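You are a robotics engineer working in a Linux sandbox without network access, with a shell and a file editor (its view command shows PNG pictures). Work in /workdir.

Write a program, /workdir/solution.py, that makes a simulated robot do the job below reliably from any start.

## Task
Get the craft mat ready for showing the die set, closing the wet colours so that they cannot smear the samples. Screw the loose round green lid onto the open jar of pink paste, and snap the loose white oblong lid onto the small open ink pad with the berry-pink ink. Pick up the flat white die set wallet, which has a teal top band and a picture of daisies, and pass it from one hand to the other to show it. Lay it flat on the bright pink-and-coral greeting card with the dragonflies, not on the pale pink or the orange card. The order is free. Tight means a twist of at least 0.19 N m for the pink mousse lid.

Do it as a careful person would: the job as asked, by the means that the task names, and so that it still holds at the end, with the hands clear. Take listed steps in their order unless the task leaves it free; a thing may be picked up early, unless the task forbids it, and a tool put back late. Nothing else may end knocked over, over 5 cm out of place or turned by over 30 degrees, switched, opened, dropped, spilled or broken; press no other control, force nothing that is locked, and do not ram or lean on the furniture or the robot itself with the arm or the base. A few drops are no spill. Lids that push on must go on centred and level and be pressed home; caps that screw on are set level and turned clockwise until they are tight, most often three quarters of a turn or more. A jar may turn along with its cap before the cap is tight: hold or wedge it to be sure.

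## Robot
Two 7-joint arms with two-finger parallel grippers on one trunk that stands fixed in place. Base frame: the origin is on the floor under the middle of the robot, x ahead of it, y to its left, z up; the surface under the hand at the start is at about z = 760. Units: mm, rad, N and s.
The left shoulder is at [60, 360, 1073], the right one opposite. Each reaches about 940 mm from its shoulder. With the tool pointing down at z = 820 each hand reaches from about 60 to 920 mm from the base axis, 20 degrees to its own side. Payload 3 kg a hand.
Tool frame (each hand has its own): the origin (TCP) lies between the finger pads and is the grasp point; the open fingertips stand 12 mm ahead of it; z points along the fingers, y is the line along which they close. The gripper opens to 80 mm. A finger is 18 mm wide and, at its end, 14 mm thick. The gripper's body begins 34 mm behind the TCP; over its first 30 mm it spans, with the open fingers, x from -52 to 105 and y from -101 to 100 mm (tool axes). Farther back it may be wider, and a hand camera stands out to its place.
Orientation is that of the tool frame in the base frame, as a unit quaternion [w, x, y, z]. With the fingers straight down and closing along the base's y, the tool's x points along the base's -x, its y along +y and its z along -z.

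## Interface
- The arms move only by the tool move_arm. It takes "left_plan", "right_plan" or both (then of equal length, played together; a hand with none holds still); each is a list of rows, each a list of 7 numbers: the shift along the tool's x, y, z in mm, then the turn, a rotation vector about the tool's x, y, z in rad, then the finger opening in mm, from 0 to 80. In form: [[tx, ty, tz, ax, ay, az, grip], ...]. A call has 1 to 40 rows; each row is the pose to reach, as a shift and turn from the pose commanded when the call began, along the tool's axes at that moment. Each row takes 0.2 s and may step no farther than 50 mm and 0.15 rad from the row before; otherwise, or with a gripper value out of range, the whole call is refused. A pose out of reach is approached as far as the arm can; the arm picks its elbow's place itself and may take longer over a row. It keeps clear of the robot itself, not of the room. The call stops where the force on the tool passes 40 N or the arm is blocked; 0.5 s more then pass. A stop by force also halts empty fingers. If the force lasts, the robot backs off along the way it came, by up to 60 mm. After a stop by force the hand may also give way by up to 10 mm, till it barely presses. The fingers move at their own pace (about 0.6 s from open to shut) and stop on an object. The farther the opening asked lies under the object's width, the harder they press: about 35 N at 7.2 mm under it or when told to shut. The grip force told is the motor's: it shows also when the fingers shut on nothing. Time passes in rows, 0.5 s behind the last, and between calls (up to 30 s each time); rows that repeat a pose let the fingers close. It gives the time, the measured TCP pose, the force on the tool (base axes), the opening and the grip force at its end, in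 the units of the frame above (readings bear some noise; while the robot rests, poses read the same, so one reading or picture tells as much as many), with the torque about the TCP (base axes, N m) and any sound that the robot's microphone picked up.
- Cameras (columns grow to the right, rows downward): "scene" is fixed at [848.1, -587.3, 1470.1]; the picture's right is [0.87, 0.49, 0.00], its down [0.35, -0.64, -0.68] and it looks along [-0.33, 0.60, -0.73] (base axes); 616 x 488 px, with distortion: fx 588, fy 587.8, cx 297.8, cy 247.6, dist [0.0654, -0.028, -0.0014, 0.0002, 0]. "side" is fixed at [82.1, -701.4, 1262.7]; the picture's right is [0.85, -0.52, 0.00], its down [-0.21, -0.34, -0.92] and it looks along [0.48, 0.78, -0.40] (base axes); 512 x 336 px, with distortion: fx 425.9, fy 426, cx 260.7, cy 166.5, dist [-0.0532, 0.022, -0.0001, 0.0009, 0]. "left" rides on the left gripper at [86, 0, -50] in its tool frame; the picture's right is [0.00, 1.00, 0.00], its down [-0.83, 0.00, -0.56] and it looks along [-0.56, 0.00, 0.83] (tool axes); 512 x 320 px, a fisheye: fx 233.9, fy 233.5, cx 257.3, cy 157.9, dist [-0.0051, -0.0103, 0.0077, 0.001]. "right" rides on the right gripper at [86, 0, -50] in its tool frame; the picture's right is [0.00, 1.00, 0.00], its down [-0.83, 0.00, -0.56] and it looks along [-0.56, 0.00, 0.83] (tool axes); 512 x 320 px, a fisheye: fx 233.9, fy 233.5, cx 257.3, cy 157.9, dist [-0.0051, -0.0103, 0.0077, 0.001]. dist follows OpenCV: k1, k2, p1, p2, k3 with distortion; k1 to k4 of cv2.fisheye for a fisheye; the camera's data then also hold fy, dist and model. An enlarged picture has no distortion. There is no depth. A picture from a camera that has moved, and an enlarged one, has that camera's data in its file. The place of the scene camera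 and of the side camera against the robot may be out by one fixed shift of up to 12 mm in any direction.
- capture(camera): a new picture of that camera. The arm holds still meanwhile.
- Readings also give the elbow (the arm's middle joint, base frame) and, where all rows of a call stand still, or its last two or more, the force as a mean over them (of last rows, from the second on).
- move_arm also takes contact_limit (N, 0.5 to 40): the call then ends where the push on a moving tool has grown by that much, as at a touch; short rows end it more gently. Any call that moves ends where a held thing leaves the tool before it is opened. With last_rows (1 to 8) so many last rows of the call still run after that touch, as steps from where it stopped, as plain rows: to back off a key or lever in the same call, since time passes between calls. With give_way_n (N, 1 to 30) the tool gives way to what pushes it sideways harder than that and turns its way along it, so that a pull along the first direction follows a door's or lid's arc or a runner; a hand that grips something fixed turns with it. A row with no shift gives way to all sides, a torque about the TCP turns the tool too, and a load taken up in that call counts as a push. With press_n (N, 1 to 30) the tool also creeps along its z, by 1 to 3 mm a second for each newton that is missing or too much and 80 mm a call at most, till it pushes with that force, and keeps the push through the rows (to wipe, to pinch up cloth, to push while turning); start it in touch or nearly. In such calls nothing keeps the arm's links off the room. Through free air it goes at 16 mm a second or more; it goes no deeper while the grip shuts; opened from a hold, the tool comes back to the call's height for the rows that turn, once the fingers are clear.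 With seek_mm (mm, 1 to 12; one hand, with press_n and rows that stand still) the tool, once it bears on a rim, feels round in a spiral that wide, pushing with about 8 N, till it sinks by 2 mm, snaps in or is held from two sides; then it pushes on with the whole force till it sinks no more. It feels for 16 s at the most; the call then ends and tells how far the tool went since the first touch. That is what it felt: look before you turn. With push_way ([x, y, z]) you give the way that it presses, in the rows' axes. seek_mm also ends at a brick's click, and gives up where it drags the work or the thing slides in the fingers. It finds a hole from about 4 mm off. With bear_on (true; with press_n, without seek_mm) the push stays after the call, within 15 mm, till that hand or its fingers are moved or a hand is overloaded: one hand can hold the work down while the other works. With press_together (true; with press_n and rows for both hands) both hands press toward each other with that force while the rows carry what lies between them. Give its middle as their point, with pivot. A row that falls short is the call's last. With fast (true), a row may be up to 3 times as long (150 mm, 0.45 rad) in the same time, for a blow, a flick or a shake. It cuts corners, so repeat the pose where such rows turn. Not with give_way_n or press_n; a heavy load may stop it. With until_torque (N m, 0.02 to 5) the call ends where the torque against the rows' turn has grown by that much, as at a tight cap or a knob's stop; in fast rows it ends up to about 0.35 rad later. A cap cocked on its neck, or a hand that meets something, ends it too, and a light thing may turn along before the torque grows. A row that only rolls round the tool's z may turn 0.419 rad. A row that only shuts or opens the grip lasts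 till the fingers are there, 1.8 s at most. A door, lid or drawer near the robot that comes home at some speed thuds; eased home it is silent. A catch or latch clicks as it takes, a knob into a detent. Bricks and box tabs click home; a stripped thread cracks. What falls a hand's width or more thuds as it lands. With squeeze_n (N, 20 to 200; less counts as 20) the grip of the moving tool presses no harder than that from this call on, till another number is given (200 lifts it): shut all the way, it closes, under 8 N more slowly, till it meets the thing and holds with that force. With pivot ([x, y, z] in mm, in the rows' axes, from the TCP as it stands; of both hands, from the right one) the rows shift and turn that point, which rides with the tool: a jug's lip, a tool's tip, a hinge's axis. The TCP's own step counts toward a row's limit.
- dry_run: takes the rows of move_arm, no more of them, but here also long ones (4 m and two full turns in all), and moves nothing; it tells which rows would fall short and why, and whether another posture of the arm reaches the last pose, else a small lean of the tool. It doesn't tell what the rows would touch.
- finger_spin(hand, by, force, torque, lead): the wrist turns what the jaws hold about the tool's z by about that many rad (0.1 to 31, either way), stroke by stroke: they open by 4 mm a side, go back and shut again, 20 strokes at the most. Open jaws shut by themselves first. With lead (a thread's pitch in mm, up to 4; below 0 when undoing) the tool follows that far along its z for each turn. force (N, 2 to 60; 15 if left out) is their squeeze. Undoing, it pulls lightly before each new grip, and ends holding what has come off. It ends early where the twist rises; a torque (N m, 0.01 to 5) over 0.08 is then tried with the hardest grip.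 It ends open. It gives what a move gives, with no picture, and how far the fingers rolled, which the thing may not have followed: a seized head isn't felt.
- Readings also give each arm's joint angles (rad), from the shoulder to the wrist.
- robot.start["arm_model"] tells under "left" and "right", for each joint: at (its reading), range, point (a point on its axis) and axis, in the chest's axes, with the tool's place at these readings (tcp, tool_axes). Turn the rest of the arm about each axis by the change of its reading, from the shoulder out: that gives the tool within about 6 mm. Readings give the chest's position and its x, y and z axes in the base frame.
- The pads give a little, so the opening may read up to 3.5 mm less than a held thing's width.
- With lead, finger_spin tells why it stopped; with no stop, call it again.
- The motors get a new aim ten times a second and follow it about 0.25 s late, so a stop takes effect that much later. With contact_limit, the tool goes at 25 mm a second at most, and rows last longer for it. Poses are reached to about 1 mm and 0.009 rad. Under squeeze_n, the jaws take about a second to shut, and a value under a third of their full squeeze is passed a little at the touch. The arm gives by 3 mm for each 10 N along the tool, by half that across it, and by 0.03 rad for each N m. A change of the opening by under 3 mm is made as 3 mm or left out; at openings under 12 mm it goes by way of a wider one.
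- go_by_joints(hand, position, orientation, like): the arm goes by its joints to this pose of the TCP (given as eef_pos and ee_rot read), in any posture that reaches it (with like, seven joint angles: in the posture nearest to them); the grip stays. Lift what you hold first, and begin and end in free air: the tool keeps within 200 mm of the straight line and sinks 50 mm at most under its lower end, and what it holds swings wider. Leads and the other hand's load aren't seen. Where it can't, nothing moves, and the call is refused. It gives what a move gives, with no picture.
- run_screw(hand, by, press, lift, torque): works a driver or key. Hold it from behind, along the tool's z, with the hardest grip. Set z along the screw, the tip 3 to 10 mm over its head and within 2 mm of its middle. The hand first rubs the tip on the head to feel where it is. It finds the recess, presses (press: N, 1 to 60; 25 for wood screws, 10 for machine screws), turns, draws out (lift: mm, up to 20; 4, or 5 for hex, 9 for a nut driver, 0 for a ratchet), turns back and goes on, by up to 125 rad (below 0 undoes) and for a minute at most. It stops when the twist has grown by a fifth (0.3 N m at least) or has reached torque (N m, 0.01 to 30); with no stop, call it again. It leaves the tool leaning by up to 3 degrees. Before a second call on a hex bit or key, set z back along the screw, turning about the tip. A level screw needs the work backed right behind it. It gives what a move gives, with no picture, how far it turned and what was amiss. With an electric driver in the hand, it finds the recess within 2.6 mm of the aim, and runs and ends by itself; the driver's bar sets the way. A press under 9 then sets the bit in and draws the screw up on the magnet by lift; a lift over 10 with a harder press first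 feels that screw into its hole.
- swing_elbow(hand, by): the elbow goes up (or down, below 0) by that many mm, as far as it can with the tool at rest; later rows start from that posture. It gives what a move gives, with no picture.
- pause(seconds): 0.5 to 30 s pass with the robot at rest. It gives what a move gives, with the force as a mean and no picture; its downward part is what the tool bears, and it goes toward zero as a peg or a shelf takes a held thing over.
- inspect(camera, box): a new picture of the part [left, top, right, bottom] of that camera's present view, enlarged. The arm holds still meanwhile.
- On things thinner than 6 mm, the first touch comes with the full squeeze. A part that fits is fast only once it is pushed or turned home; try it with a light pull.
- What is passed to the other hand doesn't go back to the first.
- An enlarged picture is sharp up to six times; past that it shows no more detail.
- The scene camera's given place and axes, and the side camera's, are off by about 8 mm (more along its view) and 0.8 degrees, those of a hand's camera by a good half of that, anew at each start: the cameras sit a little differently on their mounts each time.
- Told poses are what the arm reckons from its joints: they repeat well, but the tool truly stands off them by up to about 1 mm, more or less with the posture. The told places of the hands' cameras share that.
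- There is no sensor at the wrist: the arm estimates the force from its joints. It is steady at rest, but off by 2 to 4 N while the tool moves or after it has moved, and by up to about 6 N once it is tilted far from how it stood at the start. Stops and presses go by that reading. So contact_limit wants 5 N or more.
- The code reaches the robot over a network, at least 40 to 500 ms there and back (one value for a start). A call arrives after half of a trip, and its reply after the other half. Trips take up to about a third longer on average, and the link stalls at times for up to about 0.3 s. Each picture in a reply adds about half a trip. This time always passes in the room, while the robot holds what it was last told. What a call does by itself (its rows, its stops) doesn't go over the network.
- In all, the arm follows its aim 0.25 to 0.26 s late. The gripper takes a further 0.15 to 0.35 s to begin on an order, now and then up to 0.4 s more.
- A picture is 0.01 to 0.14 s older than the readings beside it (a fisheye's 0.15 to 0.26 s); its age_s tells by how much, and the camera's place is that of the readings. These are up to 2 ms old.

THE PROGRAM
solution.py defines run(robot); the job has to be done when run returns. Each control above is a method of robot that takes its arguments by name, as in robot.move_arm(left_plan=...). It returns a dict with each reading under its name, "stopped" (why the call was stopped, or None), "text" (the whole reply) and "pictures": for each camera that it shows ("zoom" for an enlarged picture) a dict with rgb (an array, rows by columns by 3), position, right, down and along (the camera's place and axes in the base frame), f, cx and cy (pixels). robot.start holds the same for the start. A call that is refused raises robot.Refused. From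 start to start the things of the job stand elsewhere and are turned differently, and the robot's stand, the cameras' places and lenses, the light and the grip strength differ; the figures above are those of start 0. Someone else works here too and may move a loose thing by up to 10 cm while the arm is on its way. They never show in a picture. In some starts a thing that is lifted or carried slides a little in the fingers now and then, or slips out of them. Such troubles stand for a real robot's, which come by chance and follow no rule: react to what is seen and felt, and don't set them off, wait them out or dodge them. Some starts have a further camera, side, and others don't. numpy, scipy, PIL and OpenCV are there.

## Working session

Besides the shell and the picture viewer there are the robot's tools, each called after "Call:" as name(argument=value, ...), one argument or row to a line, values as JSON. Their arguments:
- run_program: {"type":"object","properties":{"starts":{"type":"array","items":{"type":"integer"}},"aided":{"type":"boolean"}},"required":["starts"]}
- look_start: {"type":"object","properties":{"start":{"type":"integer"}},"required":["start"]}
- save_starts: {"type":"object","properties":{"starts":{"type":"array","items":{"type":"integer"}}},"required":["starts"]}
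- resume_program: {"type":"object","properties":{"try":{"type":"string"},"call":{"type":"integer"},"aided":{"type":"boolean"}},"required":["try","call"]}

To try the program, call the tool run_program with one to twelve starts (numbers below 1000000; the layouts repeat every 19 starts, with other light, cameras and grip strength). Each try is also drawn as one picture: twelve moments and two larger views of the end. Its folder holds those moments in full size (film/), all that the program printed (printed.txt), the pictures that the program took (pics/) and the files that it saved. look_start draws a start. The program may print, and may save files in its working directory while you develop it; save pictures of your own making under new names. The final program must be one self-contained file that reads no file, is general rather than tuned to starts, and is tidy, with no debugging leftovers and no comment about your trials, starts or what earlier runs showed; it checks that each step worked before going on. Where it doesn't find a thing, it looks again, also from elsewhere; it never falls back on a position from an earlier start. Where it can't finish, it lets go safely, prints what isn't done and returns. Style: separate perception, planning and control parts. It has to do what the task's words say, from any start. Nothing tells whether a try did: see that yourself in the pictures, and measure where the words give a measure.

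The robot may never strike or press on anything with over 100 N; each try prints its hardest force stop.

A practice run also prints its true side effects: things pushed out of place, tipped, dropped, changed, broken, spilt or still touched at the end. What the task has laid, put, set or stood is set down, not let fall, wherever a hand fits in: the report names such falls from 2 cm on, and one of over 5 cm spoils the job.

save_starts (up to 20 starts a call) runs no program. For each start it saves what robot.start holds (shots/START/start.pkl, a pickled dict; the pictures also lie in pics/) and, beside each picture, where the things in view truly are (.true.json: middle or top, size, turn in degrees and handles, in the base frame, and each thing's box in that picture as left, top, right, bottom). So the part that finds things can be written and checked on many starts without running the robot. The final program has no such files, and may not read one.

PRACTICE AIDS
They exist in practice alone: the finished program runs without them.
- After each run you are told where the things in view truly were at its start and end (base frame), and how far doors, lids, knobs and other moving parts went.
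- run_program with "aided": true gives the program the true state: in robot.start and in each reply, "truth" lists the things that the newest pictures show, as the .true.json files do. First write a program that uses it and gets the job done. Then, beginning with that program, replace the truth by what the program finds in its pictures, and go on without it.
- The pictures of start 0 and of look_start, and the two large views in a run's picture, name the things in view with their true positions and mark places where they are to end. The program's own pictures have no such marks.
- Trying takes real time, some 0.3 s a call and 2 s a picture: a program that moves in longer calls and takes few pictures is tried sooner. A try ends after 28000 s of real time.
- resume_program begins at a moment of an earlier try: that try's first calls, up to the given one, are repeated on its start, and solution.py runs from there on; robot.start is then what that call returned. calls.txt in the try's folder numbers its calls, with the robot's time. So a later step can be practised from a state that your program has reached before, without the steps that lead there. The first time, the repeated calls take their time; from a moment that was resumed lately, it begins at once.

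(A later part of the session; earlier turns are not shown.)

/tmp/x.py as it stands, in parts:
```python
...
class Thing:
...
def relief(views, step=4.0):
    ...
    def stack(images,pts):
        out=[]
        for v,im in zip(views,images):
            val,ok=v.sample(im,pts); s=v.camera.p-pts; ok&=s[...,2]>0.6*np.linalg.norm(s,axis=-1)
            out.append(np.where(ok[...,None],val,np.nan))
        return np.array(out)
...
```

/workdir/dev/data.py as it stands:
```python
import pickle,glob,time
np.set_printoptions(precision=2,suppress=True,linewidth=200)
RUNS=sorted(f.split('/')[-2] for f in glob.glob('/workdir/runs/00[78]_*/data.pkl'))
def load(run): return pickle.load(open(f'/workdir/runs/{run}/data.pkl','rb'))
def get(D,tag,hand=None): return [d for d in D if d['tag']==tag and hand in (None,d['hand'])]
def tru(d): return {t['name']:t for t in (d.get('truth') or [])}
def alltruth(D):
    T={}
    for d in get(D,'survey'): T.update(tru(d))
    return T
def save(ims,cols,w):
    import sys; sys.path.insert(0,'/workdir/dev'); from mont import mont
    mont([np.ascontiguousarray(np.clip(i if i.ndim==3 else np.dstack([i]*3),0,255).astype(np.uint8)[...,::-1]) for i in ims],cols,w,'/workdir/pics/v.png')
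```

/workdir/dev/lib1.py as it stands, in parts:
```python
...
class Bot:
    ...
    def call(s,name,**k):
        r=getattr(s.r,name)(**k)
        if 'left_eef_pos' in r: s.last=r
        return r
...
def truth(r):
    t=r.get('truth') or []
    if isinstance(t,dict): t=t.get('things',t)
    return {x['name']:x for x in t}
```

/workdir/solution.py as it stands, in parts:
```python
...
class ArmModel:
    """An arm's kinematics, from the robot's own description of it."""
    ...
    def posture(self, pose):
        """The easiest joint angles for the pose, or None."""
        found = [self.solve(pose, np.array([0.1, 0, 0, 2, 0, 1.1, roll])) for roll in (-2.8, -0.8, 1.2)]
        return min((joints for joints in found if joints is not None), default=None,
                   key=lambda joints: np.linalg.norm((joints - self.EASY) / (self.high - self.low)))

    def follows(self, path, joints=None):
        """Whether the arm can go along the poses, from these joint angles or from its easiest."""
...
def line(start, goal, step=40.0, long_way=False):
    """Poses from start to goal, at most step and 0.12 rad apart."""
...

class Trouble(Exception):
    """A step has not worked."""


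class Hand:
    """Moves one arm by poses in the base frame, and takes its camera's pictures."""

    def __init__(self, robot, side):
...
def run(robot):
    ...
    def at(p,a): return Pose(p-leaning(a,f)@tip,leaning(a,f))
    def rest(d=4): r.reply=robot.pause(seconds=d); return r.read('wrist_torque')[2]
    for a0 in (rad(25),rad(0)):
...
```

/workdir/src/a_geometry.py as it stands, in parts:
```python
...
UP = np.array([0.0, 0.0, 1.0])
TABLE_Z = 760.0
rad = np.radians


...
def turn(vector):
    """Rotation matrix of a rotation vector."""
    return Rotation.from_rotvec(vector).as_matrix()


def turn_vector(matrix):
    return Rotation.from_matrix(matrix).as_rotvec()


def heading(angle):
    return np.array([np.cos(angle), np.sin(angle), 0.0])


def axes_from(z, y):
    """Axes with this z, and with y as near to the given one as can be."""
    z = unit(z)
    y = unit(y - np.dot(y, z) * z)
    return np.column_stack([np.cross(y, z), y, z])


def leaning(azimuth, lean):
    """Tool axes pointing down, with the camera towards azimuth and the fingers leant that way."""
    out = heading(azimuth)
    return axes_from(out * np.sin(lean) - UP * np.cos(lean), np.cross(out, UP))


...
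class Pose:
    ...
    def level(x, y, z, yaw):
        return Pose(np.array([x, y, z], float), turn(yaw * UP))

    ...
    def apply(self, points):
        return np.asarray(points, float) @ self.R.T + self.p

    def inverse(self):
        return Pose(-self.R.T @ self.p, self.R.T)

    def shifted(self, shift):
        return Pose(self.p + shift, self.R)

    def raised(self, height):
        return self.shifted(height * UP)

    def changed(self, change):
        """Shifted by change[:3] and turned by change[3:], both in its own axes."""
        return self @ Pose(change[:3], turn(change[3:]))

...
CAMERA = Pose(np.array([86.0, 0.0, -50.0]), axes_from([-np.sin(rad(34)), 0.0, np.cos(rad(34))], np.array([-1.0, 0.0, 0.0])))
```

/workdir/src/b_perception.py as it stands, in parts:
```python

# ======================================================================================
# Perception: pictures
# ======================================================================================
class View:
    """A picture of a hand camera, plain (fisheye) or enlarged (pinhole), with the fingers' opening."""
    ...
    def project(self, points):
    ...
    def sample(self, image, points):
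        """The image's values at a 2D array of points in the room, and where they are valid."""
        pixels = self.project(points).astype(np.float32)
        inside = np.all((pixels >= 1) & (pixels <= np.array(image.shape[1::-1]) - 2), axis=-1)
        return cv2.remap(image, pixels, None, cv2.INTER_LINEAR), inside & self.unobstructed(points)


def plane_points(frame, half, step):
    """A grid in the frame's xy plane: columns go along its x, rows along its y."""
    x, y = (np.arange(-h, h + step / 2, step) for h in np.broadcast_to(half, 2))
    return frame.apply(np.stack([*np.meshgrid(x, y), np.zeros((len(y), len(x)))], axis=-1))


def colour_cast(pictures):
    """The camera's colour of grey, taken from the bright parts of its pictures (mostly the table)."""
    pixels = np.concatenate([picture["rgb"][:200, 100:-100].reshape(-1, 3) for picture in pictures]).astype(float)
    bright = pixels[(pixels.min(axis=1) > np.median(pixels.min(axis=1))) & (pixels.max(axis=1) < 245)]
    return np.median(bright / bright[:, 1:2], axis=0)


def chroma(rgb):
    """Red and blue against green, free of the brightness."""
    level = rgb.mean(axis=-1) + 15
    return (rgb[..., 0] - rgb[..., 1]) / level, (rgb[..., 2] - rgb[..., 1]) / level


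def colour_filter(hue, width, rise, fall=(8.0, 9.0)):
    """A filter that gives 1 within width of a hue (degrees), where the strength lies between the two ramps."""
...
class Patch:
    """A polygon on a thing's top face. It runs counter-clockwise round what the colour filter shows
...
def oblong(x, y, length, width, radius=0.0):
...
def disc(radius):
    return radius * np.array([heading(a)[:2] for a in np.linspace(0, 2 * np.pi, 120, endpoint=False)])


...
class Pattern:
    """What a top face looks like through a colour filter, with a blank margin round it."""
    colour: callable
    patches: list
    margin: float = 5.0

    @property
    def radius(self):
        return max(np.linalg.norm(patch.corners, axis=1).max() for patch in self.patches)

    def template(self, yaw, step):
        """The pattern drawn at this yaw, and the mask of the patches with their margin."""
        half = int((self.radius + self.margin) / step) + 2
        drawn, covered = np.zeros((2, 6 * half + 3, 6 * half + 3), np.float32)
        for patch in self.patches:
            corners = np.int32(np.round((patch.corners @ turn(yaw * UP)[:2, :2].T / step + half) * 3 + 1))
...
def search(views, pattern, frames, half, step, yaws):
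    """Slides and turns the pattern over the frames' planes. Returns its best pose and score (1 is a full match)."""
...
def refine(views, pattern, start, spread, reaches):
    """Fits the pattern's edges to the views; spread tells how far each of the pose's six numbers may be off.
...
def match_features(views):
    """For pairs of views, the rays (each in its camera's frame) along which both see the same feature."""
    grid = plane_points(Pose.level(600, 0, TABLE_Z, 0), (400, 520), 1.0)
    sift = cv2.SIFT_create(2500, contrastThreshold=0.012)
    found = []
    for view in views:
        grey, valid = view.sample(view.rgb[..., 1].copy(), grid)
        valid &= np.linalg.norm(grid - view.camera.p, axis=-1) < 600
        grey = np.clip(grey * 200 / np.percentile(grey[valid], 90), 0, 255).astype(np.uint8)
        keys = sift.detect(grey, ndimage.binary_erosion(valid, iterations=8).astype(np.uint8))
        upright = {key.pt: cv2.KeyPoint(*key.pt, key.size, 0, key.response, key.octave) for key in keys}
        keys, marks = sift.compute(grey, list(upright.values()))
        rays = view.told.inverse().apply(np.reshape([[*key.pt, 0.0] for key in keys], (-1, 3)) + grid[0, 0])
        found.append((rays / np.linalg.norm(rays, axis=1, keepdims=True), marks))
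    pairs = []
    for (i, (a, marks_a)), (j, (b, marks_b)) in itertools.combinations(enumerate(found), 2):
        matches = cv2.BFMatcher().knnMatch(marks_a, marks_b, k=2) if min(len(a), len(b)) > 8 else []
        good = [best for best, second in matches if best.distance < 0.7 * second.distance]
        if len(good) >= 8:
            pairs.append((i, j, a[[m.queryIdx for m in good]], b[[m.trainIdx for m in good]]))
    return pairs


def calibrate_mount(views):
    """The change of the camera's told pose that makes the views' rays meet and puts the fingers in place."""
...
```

```bash
cd /workdir && python3 - <<'E'
import re
s=open('src/a_geometry.py').read()
s=s.replace('''TABLE_Z = 760.0
rad = np.radians
''','''AHEAD, LEFT = np.eye(3)[:2]
TABLE_Z = 760.0
TABLE_MIDDLE, TABLE_HALF = (600, 0), (400, 520)  # the part of the table that the arms reach
OPEN = 80.0  # the fingers' full opening
rad = np.radians
''')
s=s.replace('''    def changed(self, change):''','''    def not_below(self, z):
        return self.raised(max(z - self.p[2], 0))

    def swung(self, point, rotation):
        """Turned about a point by a rotation vector."""
        return Pose(point + turn(rotation) @ (self.p - point), turn(rotation) @ self.R)

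    def changed(self, change):''')
s=s.replace('''    @property
    def yaw(self):''','''    def near(self, other, distance, angle=np.inf):
        return np.linalg.norm(self.p - other.p) < distance and np.linalg.norm(turn_vector(self.R.T @ other.R)) < angle

    @property
    def yaw(self):''')
open('src/a_geometry.py','w').write(s)
s=open('src/b_perception.py').read()
s=s.replace("plane_points(Pose.level(600, 0, TABLE_Z, 0), (400, 520), 1.0)","plane_points(Pose.level(*TABLE_MIDDLE, TABLE_Z, 0), TABLE_HALF, 1.0)")
open('src/b_perception.py','w').write(s)
E
cat > src/c_things.py <<'E'


# ======================================================================================
# Perception: the things of the job. A thing's pose is that of the middle of its top face.
# ======================================================================================

@dataclass(eq=False)
class Thing:
    name: str
    size: tuple  # length, width, height
    rough: Pattern  # for finding it
    fine: Pattern  # for measuring it
    period: float  # the turn after which it looks the same (0 if it is round)
    floors: tuple = (3,)  # the heights over the table at which it may lie

    @property
    def step(self):
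        """The size of the cells in which it is searched for."""
        return max(self.rough.radius / 25, 1.2)


SWATCHES = [Patch(oblong(3.25 + 8.35 * i, 8.35 * j, 7.17, 7.17), 0.62 + 0.14 * (j - i))
            for i in (-1, 0, 1) for j in (-1, 0, 1)]
PAD_LID = Thing("white lid", (68.5, 39, 12), Pattern(colour_filter(16, 6, (0.0, 0.8)), SWATCHES, 7),
                Pattern(redness, SWATCHES), 2 * np.pi, (3, 15))
FELT = [Patch(oblong(0, 0, 54.5, 27.9, 3))]
INK_PAD = Thing("open ink pad", (67, 39, 13), Pattern(colour_filter(15, 7, (0.25, 0.5)), FELT, 4),
                Pattern(redness, FELT), np.pi)
JAR_LID = Thing("green lid", (67, 67, 13.5),
                Pattern(colour_filter(-170, 14, (0.04, 0.11), (0.33, 0.45)),
                        [Patch(disc(33), depth=11), Patch(oblong(0, 0, 33.5, 42.4)[::-1], 0.0)]),
                Pattern(darkness, [Patch(oblong(0, 0, 33.5, 42.4)), Patch(oblong(0, 0, 32.4, 41.3)[::-1])]),
                np.pi, (3, 20, 35))
JAR = Thing("open jar", (66, 66, 36),
            Pattern(colour_filter(0, 18, (0.025, 0.07), (0.17, 0.25)), [Patch(disc(31), depth=12)], 12),
            Pattern(colour_filter(0, 60, (0.0, 0.14)), [Patch(disc(30.3))]), 0.0)
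WALLET_PRINT = [Patch(oblong(84.4, 0, 36.2, 150)), Patch(oblong(-0.8, 25.8, 107.8, 73.4), 0.7)]
WALLET = Thing("wallet", (205, 150, 4), Pattern(colour_filter(166, 14, (0.06, 0.3)), WALLET_PRINT, 12),
               Pattern(colour_filter(166, 40, (0.0, 0.5)), WALLET_PRINT), 2 * np.pi, tuple(range(5, 140, 20)))
CARD_PRINT = Pattern(colour_filter(14, 17, (0.3, 0.55)), [Patch(oblong(0, 0, 173, 124))], 12)
CARD = Thing("dragonfly card", (181, 133, 5), CARD_PRINT, CARD_PRINT, np.pi)
THINGS = (PAD_LID, INK_PAD, JAR_LID, JAR, WALLET, CARD)


def find_thing(views, thing, middle=TABLE_MIDDLE, half=TABLE_HALF, tops=None, tilt=1e-4):
    """The rough pose of a thing within the area, with its top near one of these heights, or None."""
    tops = np.add(thing.floors, TABLE_Z + thing.size[2]) if tops is None else tops
    frames = [Pose.level(*middle[:2], top, 0) for top in tops]
    pose, score = search(views, thing.rough, frames, half, thing.step, np.arange(0, max(thing.period, 0.1), np.pi / 18))
    log('  find', thing.name, round(score, 2), pose.p)  #DEV
    if score < 0.45:
        return None
    near = sorted(views, key=lambda view: np.linalg.norm(view.camera.p - pose.p))[:5]
    spread = [3 * thing.step, 3 * thing.step, 4 * thing.step, tilt, tilt, 0.1]
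    return refine(near, thing.rough, pose, spread, thing.step * np.array([3, 2, 1.5]))[0]


def measure_thing(views, thing, rough, tilt=1e-4):
    """The exact pose of a thing from close views, or None if they do not show it there."""
    spread = [3 * thing.step, 3 * thing.step, 4 * thing.step, tilt, tilt, 0.1]
    rough = refine(views, thing.rough, rough, spread, thing.step * np.array([2.5, 1.5]))[0]
    pose, share = refine(views, thing.fine, rough, spread, thing.step * np.array([1.5, 0.8, 0.5]))
    log('  measure', thing.name, round(share, 2), pose, truth=thing)  #DEV
    return pose if share > 0.5 else None
E
cat > src/d_relief.py <<'E'


# ======================================================================================
# Perception: what stands in the hands' way
# ======================================================================================

class Relief:
    """The heights of what stands on the table. A point counts as solid where most views
    agree on its colour, and that is not the colour of the table behind it."""

    STEP = 4.0

    def __init__(self, views):
        self.views = views
        self.grid = plane_points(Pose.level(*TABLE_MIDDLE, TABLE_Z + 3, 0), TABLE_HALF, self.STEP)
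        images = [cv2.GaussianBlur(np.log(view.rgb + 20), None, 1.0) for view in views]
        gains = np.ma.median(self.departures(images, self.grid).reshape(len(views), -1, 3), axis=1).filled(0)
        images = [image - gain for image, gain in zip(images, gains)]
        unlike_table = np.linalg.norm(self.departures(images, self.grid).filled(0), axis=-1)
        self.heights = np.full(self.grid.shape[:2], TABLE_Z)
        for height in range(20, 130, 6):
            points = self.grid + height * UP
            departures = self.departures(images, points)
            votes = np.linalg.norm(departures.filled(1), axis=-1) < 0.15
            for vote, view, unlike in zip(votes, views, unlike_table):
                behind = points + (points - view.camera.p) * height / (view.camera.p[2] - points[0, 0, 2])
                vote &= self.lookup(unlike, behind) > 0.2
            share = votes.sum(axis=0) / np.maximum(departures[..., 0].count(axis=0), 4)
            self.heights[ndimage.uniform_filter(share, 3) > 0.5] = points[0, 0, 2]

    def departures(self, images, points):
        """By how much each view's colour at the points differs from the median of those that look down on them."""
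        samples = []
        for view, image in zip(self.views, images):
            colours, valid = view.sample(image, points)
            sight = view.camera.p - points
            valid &= sight[..., 2] > 0.6 * np.linalg.norm(sight, axis=-1)
            samples.append(np.ma.array(colours, mask=np.dstack([~valid] * 3)))
        samples = np.ma.stack(samples)
        return samples - np.ma.median(samples, axis=0)

    def lookup(self, cells, points):
        columns, rows = np.moveaxis((points - self.grid[0, 0])[..., :2] / self.STEP, -1, 0)
        return ndimage.map_coordinates(cells, [rows, columns], order=0)

    def add(self, thing, pose):
        """Enters a thing whose pose is known."""
        inside = np.all(np.abs(pose.inverse().apply(self.grid)[..., :2]) < np.divide(thing.size[:2], 2), axis=-1)
        self.heights[inside] = np.maximum(self.heights[inside], pose.p[2])

    def overlap(self, points):
        """By how much, in all, the points lie inside what stands there or close beside it."""
        return np.sum(np.maximum(self.lookup(ndimage.maximum_filter(self.heights, 7), points) - points[:, 2], 0))


def room_under(views, wallet, points):
    """The share of these points under the wallet through which some view sees the plain grey table."""
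    free = np.zeros(points.shape[:2], bool)
    local = wallet.inverse().apply(points)
    for view in views:
        colours, valid = view.sample(view.rgb, points)
        camera = wallet.inverse().apply(view.camera.p)
        crossing = local + (camera - local) * local[..., 2:] / (local[..., 2:] - camera[2])
        valid &= np.any(np.abs(crossing[..., :2]) > np.divide(WALLET.size[:2], 2) + 6, axis=-1)
        free |= valid & (np.hypot(*chroma(colours)) < 0.15)
    return free.mean()
E
cat > src/f_plan.py <<'E'


# ======================================================================================
# Planning: where to look from
# ======================================================================================

CARRY_Z = TABLE_Z + 130  # the tool passes over everything on the table at this height
TRAVEL_Z = TABLE_Z + 250  # and changes its posture at this one
SIDES = {"left": 1, "right": -1}

# The camera's place, its azimuth and the tool's lean (degrees) for the views that cover the table.
SURVEY = {"left": [(300, 200, 1130, 180, 0), (540, 330, 1100, 130, 0), (720, 170, 1100, 60, 20),
                   (480, 60, 1120, 240, 10), (400, 150, 1140, 190, 32)],
          "right": [(330, -150, 1100, 180, 0), (560, -330, 1100, 230, 0), (780, -250, 1100, 300, 10),
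                    (760, -50, 1100, 360, 25), (540, -100, 1100, 350, 32), (380, -20, 1130, 300, 30)]}


def camera_at(place, axes):
    return Pose(place - axes @ CAMERA.p, axes)


def parking(side):
    return Pose(np.array([400.0, 420.0 * SIDES[side], 1060.0]), leaning(np.pi, 0))


def survey_poses(side, number):
    """The poses for a survey; each further survey looks from somewhat different places."""
    shift = 45 * heading(2.4 * number) * min(number, 1)
    return [camera_at(np.add(place, shift), leaning(rad(azimuth), rad(lean))) for *place, azimuth, lean in SURVEY[side]]


def overviews(model, side, point):
    """Two poses that look down at a point from different ways, so that glare spoils one at most."""
    choices = [leaning(rad(azimuth * SIDES[side]), rad(lean)) for azimuth, lean in ((130, 0), (170, 25), (80, 25), (40, 25))]
    poses = [camera_at(point - 280 * (axes @ CAMERA.R)[:, 2], axes) for axes in choices]
    return [pose for pose in poses if model.posture(pose) is not None][:2]


def beside(point, axes):
    """A pose whose camera sees both the point and, next to it, what the fingers hold."""
    return Pose(point + 70 * UP + 55 * np.cross(axes[:, 1], UP), axes)


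# ======================================================================================
# Planning: the lids
# ======================================================================================

HAND_UNDERSIDE = np.array([(x, y, -30) for x in (-32, 0, 32) for y in range(-100, 101, 20)]
                          + [(x, y, -30) for x in (-52, 60, 85, 105) for y in (-20, 0, 20)]
                          + [(0, side * y, z) for side in (-1, 1) for y, z in ((50, 0), (66, -20))], float)
STROKE = rad(55)  # the turn of one stroke of the wrist
FINGERTIP = np.array([-7.0, 0.0, 11.0])  # between the edges with which leant fingers bear on a flat top


def lid_grip(model, relief, lid, pose, lean, wanted):
    """The grip on a lid that has most room and, of those, is nearest to the wanted azimuth. An oblong lid
    is taken by its ends, which stay free even where its pad stands close beside another."""
    turns = np.arange(0, 2 * np.pi, np.pi / 12) if lid is JAR_LID else pose.yaw + rad([90, -90])
    grips = [Pose(pose.p + 3 * UP, leaning(azimuth, lean)) for azimuth in turns]
    grips.sort(key=lambda grip: relief.overlap(grip.apply(HAND_UNDERSIDE)) - 5 * np.cos(grip.yaw - wanted))
    for grip in grips:
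        if model.follows([grip.not_below(CARRY_Z), grip]):
            return grip
    raise Trouble(f"the {lid.name} is out of reach")


def pad_axes(model, pad):
    """The tool's axes over the ink pad, the way round that leaves the wrist most play."""
    for azimuth in sorted(pad.yaw + rad([90, -90]), key=np.sin):
        grip = Pose(pad.p, leaning(azimuth, 0))
        if model.follows([beside(pad.p, grip.R), grip]):
            return grip.R
    raise Trouble("the ink pad is out of reach")


def stroke(start, point, angle, drift=np.zeros(3)):
    """Poses that turn clockwise about the upright through a point, while that drifts."""
    shares = np.linspace(0, 1, 9)[1:]
    return [start.swung(point, -share * angle * UP).shifted(share * drift) for share in shares]


def jar_stance(model, jar):
    """The azimuth at which strokes on the jar begin, and the least lean that brings them within reach."""
    bearing = np.arctan2(*(jar.p - model.points[0])[1::-1])
    for lean, azimuth in itertools.product(rad([25, 30, 35, 40]), bearing + rad([25, 10, -10])):
        start = Pose(jar.p + 25 * UP + 10 * heading(bearing), leaning(azimuth, lean))
        if model.follows([beside(jar.p, start.R), start.raised(20), *stroke(start, start.p, STROKE)]):
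            return azimuth, lean
    raise Trouble("the jar is out of reach")


def lid_home(lid, vessel, place, held):
    """Where the lid comes to rest on its open vessel, turned as little as may be from how it is held."""
    yaw = place.yaw + np.round((held.yaw - place.yaw) / vessel.period) * vessel.period if vessel.period else held.yaw
    return Pose.level(*place.p + lid.size[2] / 2 * UP, yaw)


def sits_on(lid, vessel, rise):
    """Whether a lid's pose is centred and level on a vessel's, with its top no more than rise higher."""
    return np.linalg.norm((lid.p - vessel.p)[:2]) < 15 and lid.tilt < rad(3) and 0 < lid.p[2] - vessel.p[2] < rise


# ======================================================================================
# Planning: the wallet
# ======================================================================================

SHOWING_PLACE = np.array([500.0, 30.0, 960.0])  # where both hands reach the wallet from their own sides
BITE = 14.0  # how far inside the wallet's edge the fingers hold it


def way_across(wallet, direction):
    """The wallet's own axis that is nearest to a direction, and its extent along and across that axis."""
    index = np.argmax(np.abs(direction @ wallet.R[:, :2]))
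    return wallet.R[:, index] * np.sign(direction @ wallet.R[:, index]), WALLET.size[index], WALLET.size[1 - index]


def edge_grip(wallet, side, end=0):
    """A flat grip on the edge that faces an arm, in its middle or near an end, with the camera towards the robot."""
    inward, depth, length = way_across(wallet, -SIDES[side] * LEFT)
    normal = wallet.R[:, 2]
    point = wallet.p - normal * WALLET.size[2] / 2 - inward * (depth / 2 - BITE) + np.cross(normal, inward) * end * (length / 2 - 32)
    return Pose(point, axes_from(inward, -SIDES[side] * normal))


def tipped(pose, wallet, side, angle):
    """The pose swung up about the wallet's edge that is farthest from an arm."""
    inward, depth, _ = way_across(wallet, -SIDES[side] * LEFT)
    return pose.swung(wallet.p + inward * depth / 2, angle * np.cross(UP, inward))


def overhang_grip(views, wallet):
    """The flat grip for the right hand at the corner that has most room for a finger under it."""
    def room(grip):
        return room_under(views, wallet, plane_points(grip.shifted(-40 * UP), (15, 15), 3))

    grip = max((edge_grip(wallet, "right", end) for end in (-1, 1)), key=room)
    log('  room', [room(edge_grip(wallet, "right", end)) for end in (-1, 1)])  #DEV
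    if room(grip) < 0.5 or wallet.p[2] < TABLE_Z + 60:
        raise Trouble("no corner of the wallet stands free")
    return grip


def laying(card, held):
    """For a wallet held in the left hand: its pose on the card, the tool's pose that sets its far edge down,
    and the poses along which the lower finger, once opened, lets its near edge down and draws away."""
    choices = [Pose.level(*card.p + 4 * UP, card.yaw + quarter * np.pi / 2) for quarter in range(4)]
    wallet = min(choices, key=lambda pose: (pose @ held.inverse()).R[1, 2])
    inward, depth, _ = way_across(wallet, -LEFT)
    slope, steep = rad(37), rad(60)
    start = tipped(wallet @ held.inverse(), wallet, "left", slope)

    def near_edge(angle):
        return tipped(wallet.shifted(-inward * depth / 2), wallet, "left", angle).p

    opened = slope - np.arcsin(OPEN / 2 / depth)
    rest = start.inverse().apply(near_edge(opened))
    lowest = np.arcsin((8 + (12 - rest[2]) * np.sin(steep)) / depth)
    path = []
    for share in np.linspace(0, 1, 13)[1:]:
        axes = turn(share * (steep - slope) * np.cross(UP, inward)) @ start.R
        path.append(Pose(near_edge(opened + share * (lowest - opened)) - axes @ rest, axes))
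    return wallet, start, path + line(path[-1], path[-1].shifted(-34 * inward), 2.0)
E
cat > src/g_hand.py <<'E'


# ======================================================================================
# Control: one hand
# ======================================================================================

class Hand:
    """Moves one arm by poses in the base frame, and takes its camera's pictures."""

    def __init__(self, robot, side):
        self.robot, self.side = robot, side
        self.model = ArmModel(robot.start, side)
        self.reply = robot.start
        self.aim = self.tcp  # the pose last commanded
        self.opening = OPEN  # the opening last commanded
        self.load, self.source = None, None  # the thing held, and the pose at which it was taken
        self.mount, self.cast = np.zeros(6), np.ones(3)

    def read(self, name):
        return np.array(self.reply[f"{self.side}_{name}"], float)

    @property
    def tcp(self):
        return Pose(self.read("eef_pos"), Rotation.from_quat(np.roll(self.read("ee_rot"), -1)).as_matrix())

    @property
    def width(self):
        return float(self.read("grip_width"))

    def heard(self, sound):
        return any(sound in text for text in self.reply["text"].splitlines() if text.startswith("heard"))

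    def wait(self, seconds):
        self.reply = self.robot.pause(seconds=seconds)

    def play(self, poses, openings=None, **options):
        """Plays the poses as the rows of one call. Returns whether it ran to its end."""
        openings = np.broadcast_to(self.opening if openings is None else openings, len(poses))
        steps = [self.aim.inverse() @ pose for pose in poses]
        rows = [np.hstack([step.p, turn_vector(step.R), opening]).tolist() for step, opening in zip(steps, openings)]
        self.reply = self.robot.move_arm(**{f"{self.side}_plan": rows}, **options)
        self.aim, self.opening = self.tcp if self.reply["stopped"] else poses[-1], float(openings[-1])
        log_call(self, poses[-1], options)  #DEV
        return not self.reply["stopped"]

    def follow(self, path, **options):
        return all(self.play(path[first:first + 20], **options) for first in range(0, len(path), 20))

    def move(self, goal, step=40.0):
        """Goes straight through free air, turning the way round that the wrist allows."""
        for _ in range(3):
            if self.tcp.near(goal, 1.3, 0.012) and self.aim.near(goal, 0.3, 0.003):
                return
            joints = self.read("joint angles")
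            ways = [line(self.aim, goal, step, long_way) for long_way in (False, True)]
            if not self.follow(next((way for way in ways if self.model.follows(way, joints)), ways[0])):
                raise Trouble(f"the {self.side} arm {self.reply['stopped']}")
            if not self.tcp.near(goal, 1.3, 0.012):
                self.aim = self.tcp
        if not self.tcp.near(goal, 4, 0.04):
            raise Trouble(f"the {self.side} arm cannot reach its goal")

    def feel(self, goal, force, step=5.0):
        """Goes slowly towards the goal. Returns whether it touched something on the way."""
        return not self.follow(line(self.aim, goal, step), contact_limit=force)

    def press(self, path, force):
        """Follows the path while pushing down."""
        return self.play(path, press_n=force, push_way=(-self.aim.R.T @ UP).tolist())

    def approach(self, goal):
        """Goes to a pose near the table, over whatever stands in between."""
        if not goal.near(self.aim.raised(goal.p[2] - self.aim.p[2]), 20, 0.2):
            self.move(self.aim.not_below(CARRY_Z))
            self.move(goal.not_below(CARRY_Z), 30)
        self.move(goal, 25)

    def travel(self, goal):
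        """Changes posture high over the table, to a pose over the goal."""
        self.move(self.aim.not_below(TRAVEL_Z))
        goal = goal.not_below(TRAVEL_Z)
        joints = self.model.posture(goal)
        if joints is None:
            raise Trouble(f"the {self.side} arm cannot reach its goal")
        quaternion = np.roll(Rotation.from_matrix(goal.R).as_quat(), 1)
        try:
            self.reply = self.robot.go_by_joints(hand=self.side, position=goal.p.tolist(),
                                                 orientation=quaternion.tolist(), like=joints.tolist())
            self.aim = self.tcp if self.reply["stopped"] else goal
            log_call(self, goal, 'joints')  #DEV
        except self.robot.Refused:
            log('REFUSED joints', goal)  #DEV
            pass
        self.move(goal)

    def park(self):
        if self.load:
            self.approach(Pose(parking(self.side).p - 100 * UP, self.aim.R))
        elif not self.aim.near(parking(self.side), 5, 0.1):
            self.travel(parking(self.side))

    def grip(self, opening, rows=1):
        """Opens or shuts the fingers, gently if it is spread over many rows."""
        self.play([self.aim] * (rows + 1), np.append(np.linspace(self.width, opening, rows + 1)[1:], opening))

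    def holds(self, thing):
        """Whether the shut fingers stand as far apart as they should on this thing."""
        meant = thing.size[2] if thing is WALLET else thing.size[0]
        return max(meant - 6, 1.0) < self.width < meant + 6

    def take(self, thing, rows=1):
        self.grip(0, rows)
        if not self.holds(thing):
            raise Trouble(f"the {self.side} hand has missed the {thing.name}")
        self.load, self.source = thing, self.aim

    def release(self, rows=1):
        self.grip(OPEN, rows)
        self.load = None

    def look(self):
        picture = self.robot.capture(camera=self.side)["pictures"][self.side]
        return View(picture, self.width, self.mount, self.cast)

    def enlarge(self, view, middle, radius):
        """A closer picture of a ball in the view that the camera has now."""
        height, width = view.rgb.shape[:2]
        half = view.focal[0] * np.arcsin(min(radius / np.linalg.norm(middle - view.camera.p), 0.9))
        pixel = np.clip(view.project(middle), 0, [width, height])
        box = np.clip([pixel - half, pixel + half], 0, [width, height]).astype(int).ravel().tolist()
        picture = self.robot.inspect(camera=self.side, box=box)["pictures"]["zoom"]
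        return View(picture, self.width, self.mount, self.cast)

    def sight(self, thing, middle, half, tilt=1e-4):
        """The exact pose of a small thing near the middle, from a plain and an enlarged picture, or None."""
        view = self.look()
        rough = find_thing([view], thing, middle, half, [middle[2]], tilt)
        return rough and measure_thing([self.enlarge(view, rough.p, thing.size[0] / 2 + 12)], thing, rough, tilt)

    def overview(self, thing, middle, tilt=1e-4):
        """The exact pose of a large thing near the middle, from two views high over it, or None."""
        views = []
        for pose in overviews(self.model, self.side, middle):
            self.travel(pose)
            views.append(self.look())
        rough = find_thing(views, thing, middle, 130, [middle[2]], tilt) if views else None
        return rough and measure_thing(views, thing, rough, tilt)
E
python3 - <<'E'
s=open('/workdir/src/a_geometry.py').read()
s=s.replace('''# ======================================================================================
# Geometry''','''
class Trouble(Exception):
    """A step has not worked."""


# ======================================================================================
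# Geometry''',1)
open('/workdir/src/a_geometry.py','w').write(s)
E
cat > src/h_job.py <<'E'


# ======================================================================================
# Control: the job
# ======================================================================================

TIGHT = 0.19  # N m
ATTEMPTS = 5


class Job:
    """The steps of the job. Each can be called again after a Trouble, and goes on from how things stand."""

    def __init__(self, robot):
        self.left, self.right = Hand(robot, "left"), Hand(robot, "right")
        self.places = {}  # where each thing was last seen
        self.lost = set(THINGS)  # the things that have to be looked for
        self.covered = set()  # the vessels on which a lid has been set
        self.surveys, self.views, self.relief = 0, [], None

    # ---- Keeping track of the things ----

    def survey(self):
        """Looks over the whole table with the empty hands for all that is lost."""
        self.views = []
        for hand, other in ((self.left, self.right), (self.right, self.left)):
            if not hand.load:
                other.park()
                self.views += self.tour(hand)
        self.surveys += 1
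        self.relief = Relief(self.views)
        for thing in list(self.lost):
            self.note(thing, find_thing(self.views, thing))
        if WALLET in self.places:
            self.relief.add(WALLET, self.places[WALLET])

    def tour(self, hand):
        """One hand's views for a survey. The first ones also tell how its camera sits and sees grey."""
        views = []
        for pose in survey_poses(hand.side, self.surveys):
            if hand.model.posture(pose) is not None:
                hand.travel(pose)
                views.append(hand.look())
        if self.surveys == 0:
            hand.mount, hand.cast = calibrate_mount(views), colour_cast([view.picture for view in views])
            log('mount', hand.side, hand.mount * [1, 1, 1, 1e3, 1e3, 1e3], hand.cast)  #DEV
        return [View(view.picture, view.opening, hand.mount, hand.cast) for view in views]

    def note(self, thing, pose):
        if pose is None:
            self.lost.add(thing)
        else:
            self.lost.discard(thing)
            self.places[thing] = pose

    def place(self, thing):
        if thing in self.lost:
            self.survey()
        if thing in self.lost:
            raise Trouble(f"the {thing.name} is not to be seen")
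        return self.places[thing]

    def look_around(self, hand, thing):
        """Looks for a thing from higher up."""
        hand.move(hand.aim.not_below(TRAVEL_Z))
        self.note(thing, find_thing([hand.look()], thing, hand.aim.p, 220))

    def locate(self, hand, thing, stance, tilt=1e-4):
        """Measures a small thing from the pose that stance gives for its place, and follows it if it has moved."""
        for attempt in range(5):
            expected = self.place(thing)
            hand.approach(stance(expected).shifted(4 * attempt * heading(2.4 * attempt)))
            seen = hand.sight(thing, expected.p, 60, tilt)
            if seen is None:
                self.look_around(hand, thing)
                continue
            self.note(thing, seen)
            if seen.near(expected, 12) and (thing.period == 0 or thing is JAR_LID or abs(np.sin(seen.yaw - expected.yaw)) < 0.15):
                return seen
        raise Trouble(f"the {thing.name} cannot be measured")

    # ---- Lids ----

    def pick_lid(self, lid, lean, azimuth):
        hand = self.right

        def grip_on(pose):
            return lid_grip(hand.model, self.relief, lid, pose, lean, azimuth)

        above = grip_on(self.place(lid))
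        self.left.park()
        hand.travel(above)
        grip = grip_on(self.locate(hand, lid, lambda pose: grip_on(pose).raised(50), 0.05))
        hand.approach(grip.raised(30))
        if hand.feel(grip, 8):
            raise Trouble(f"something is in the way at the {lid.name}")
        hand.take(lid)
        hand.move(grip.raised(40), 15)

    def set_lid(self, lid, vessel, axes_for):
        """Lowers the held lid over the rim of its vessel. Returns the middle of the lid's top."""
        hand = self.right
        for attempt in range(5):
            place = self.locate(hand, vessel, lambda pose: beside(pose.p, axes_for(pose)))
            held = hand.sight(lid, hand.tcp.p - 4 * UP, 20, 0.1)
            if held is None:
                raise Trouble(f"the {lid.name} is not to be seen in the hand")
            home = lid_home(lid, vessel, place, held).shifted(0.5 * attempt * heading(2.4 * attempt))
            goal = home @ held.inverse() @ hand.tcp
            hand.move(goal.raised(45), 20)
            hand.move(goal.raised(14), 15)
            touched = hand.feel(goal.raised(-5), 6, 2.0)
            log('TOUCH', lid.name, touched, hand.tcp.p - goal.p)  #DEV
            if touched and hand.holds(lid) and hand.tcp.p[2] < goal.p[2] + 3:
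                self.note(lid, home)
                return home.p
            hand.move(hand.aim.raised(40), 15)
        raise Trouble(f"the {lid.name} does not go over the rim")

    def leave_lid(self, vessel):
        self.right.release()
        self.right.move(self.right.aim.raised(50), 15)
        self.covered.add(vessel)

    def lid_on(self, lid, vessel, axes, rise):
        """The pose of a lid that has been set on its vessel, which is taken to have gone along with it."""
        pose = self.locate(self.right, lid, lambda pose: Pose(pose.p + 50 * UP, axes), 0.05)
        if not sits_on(pose, self.places[vessel], rise):
            self.covered.discard(vessel)
            raise Trouble(f"the {lid.name} does not sit on its place")
        return pose

    def bear_on(self, point, axes, force):
        """Presses the fingertips on a lid's top, to either side of this point."""
        hand = self.right
        tip = FINGERTIP * [np.sign(axes[2, 0].round(2)), 1, 1]
        hand.grip(46)
        hand.move(Pose(point + 5 * UP - axes @ tip, axes), 15)
        hand.press([hand.aim] * 10, force)

    def close_ink_pad(self):
        hand = self.right
        if INK_PAD not in self.covered:
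            if not hand.load:
                self.pick_lid(PAD_LID, 0, Pose(UP, pad_axes(hand.model, self.place(INK_PAD))).yaw)
            self.set_lid(PAD_LID, INK_PAD, lambda pose: pad_axes(hand.model, pose))
            hand.press([hand.aim] * 10, 22)
            snapped = hand.heard("snap")
            self.leave_lid(INK_PAD)
        else:
            snapped = False
        axes = pad_axes(hand.model, self.places[INK_PAD])
        lid = self.lid_on(PAD_LID, INK_PAD, axes, 8.5)
        if not snapped:
            self.bear_on(lid.p, axes, 30)
            snapped = hand.heard("snap")
            hand.move(hand.aim.raised(40), 15)
            hand.grip(OPEN)
            self.lid_on(PAD_LID, INK_PAD, axes, 8.5 if snapped else 6)

    def close_jar(self):
        hand = self.right
        if JAR not in self.covered:
            azimuth, lean = jar_stance(hand.model, self.place(JAR))
            if not hand.load:
                self.pick_lid(JAR_LID, lean, azimuth)
            lean = np.arcsin(hand.source.R[2, 0])
            middle = self.set_lid(JAR_LID, JAR, lambda pose: leaning(jar_stance(hand.model, pose)[0], lean))
            hand.press([hand.aim] * 3 + stroke(hand.aim, middle, STROKE), 10)
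            self.leave_lid(JAR)
        self.screw_down()

    def screw_down(self):
        """Turns the lid under the fingertips, whose push also holds the jar against the mat.

        The reading of the torque has an unknown offset that stays the same at rest. So a stroke's twist
        is at least what the reading falls by while the arm rests and the jar creeps out from under it.
        """
        hand, jar = self.right, self.places[JAR]
        axes = leaning(*jar_stance(hand.model, jar))
        twist = 0.0
        for _ in range(20):
            lid = self.lid_on(JAR_LID, JAR, axes, 9.5)
            log('LID', lid.p - jar.p, 'twist', twist)  #DEV
            if twist >= TIGHT and lid.p[2] < jar.p[2] + 5.5:
                return
            self.bear_on(lid.p, axes, 30)
            homeward = np.clip((jar.p - lid.p) * [1, 1, 0], -3, 3)
            hand.press(stroke(hand.aim, lid.p, STROKE if twist < TIGHT / 2 else STROKE / 4, homeward), 30)
            twist = hand.read("wrist_torque")[2]
            hand.wait(5)
            twist -= hand.read("wrist_torque")[2]
            hand.move(hand.aim.raised(25), 12)
            hand.grip(OPEN)
        raise Trouble(f"a twist of {TIGHT} N m has not been felt")

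    # ---- The wallet ----

    def pick_wallet(self):
        """Takes the wallet by a corner that overhangs its stand, while the other hand watches from above."""
        hand = self.right
        for _ in range(4):
            expected = self.place(WALLET)
            flat = overhang_grip(self.views, expected)
            grip = tipped(flat, expected, "right", np.arcsin((TABLE_Z + 111 - flat.p[2]) / 135))
            back = -60 * flat.R[:, 2]
            if not hand.aim.near(grip.shifted(back), 30, 0.3):
                self.left.park()
                hand.travel(grip.shifted(2.5 * back))
            hand.move(grip.shifted(back), 25)
            self.note(WALLET, self.left.overview(WALLET, expected.p))
            if WALLET not in self.lost and self.places[WALLET].near(expected, 4, 0.04):
                break
        else:
            raise Trouble("the wallet does not stay in one place")
        self.left.park()
        if hand.feel(grip, 8):
            raise Trouble("something is in the way at the wallet")
        hand.take(WALLET, 8)
        hand.move(grip.raised(80), 15)
        self.offset = flat.inverse() @ expected

    def pass_wallet(self):
        giver, taker = self.right, self.left
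        axes = axes_from(LEFT, UP)
        giver.move(Pose(SHOWING_PLACE - axes @ self.offset.p, axes), 20)
        wallet = taker.overview(WALLET, SHOWING_PLACE, 0.1)
        if wallet is None:
            raise Trouble("the wallet is not to be seen in the hand")
        grip = edge_grip(wallet, "left")
        taker.travel(grip.shifted(120 * LEFT + 100 * UP))
        taker.move(grip.shifted(-50 * grip.R[:, 2]), 30)
        if taker.feel(grip, 8):
            raise Trouble("something is in the way at the wallet")
        taker.take(WALLET, 4)
        giver.release()
        giver.move(giver.aim.shifted(-100 * LEFT), 20)

    def lay_wallet(self):
        hand = self.left
        wallet = self.right.overview(WALLET, hand.aim.apply([0, 0, 60]), 0.1)
        if wallet is None:
            raise Trouble("the wallet is not to be seen in the hand")
        held = hand.tcp.inverse() @ wallet
        self.right.park()
        for _ in range(4):
            expected = self.place(CARD)
            hand.move(laying(expected, held)[1].raised(70), 20)
            self.note(CARD, find_thing([hand.look()], CARD, expected.p, 130))
            if CARD not in self.lost and self.places[CARD].near(expected, 10):
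                break
        self.set_wallet_down(self.place(CARD), held)

    def set_wallet_down(self, card, held):
        hand = self.left
        wallet, start, path = laying(card, held)
        hand.move(start.raised(20), 15)
        hand.feel(start.raised(2), 6, 3.0)
        hand.release(8)
        hand.follow(line(hand.aim, start, 3.0) + path)
        hand.move(hand.aim.shifted(30 * LEFT + 120 * UP), 25)
        self.note(WALLET, wallet)

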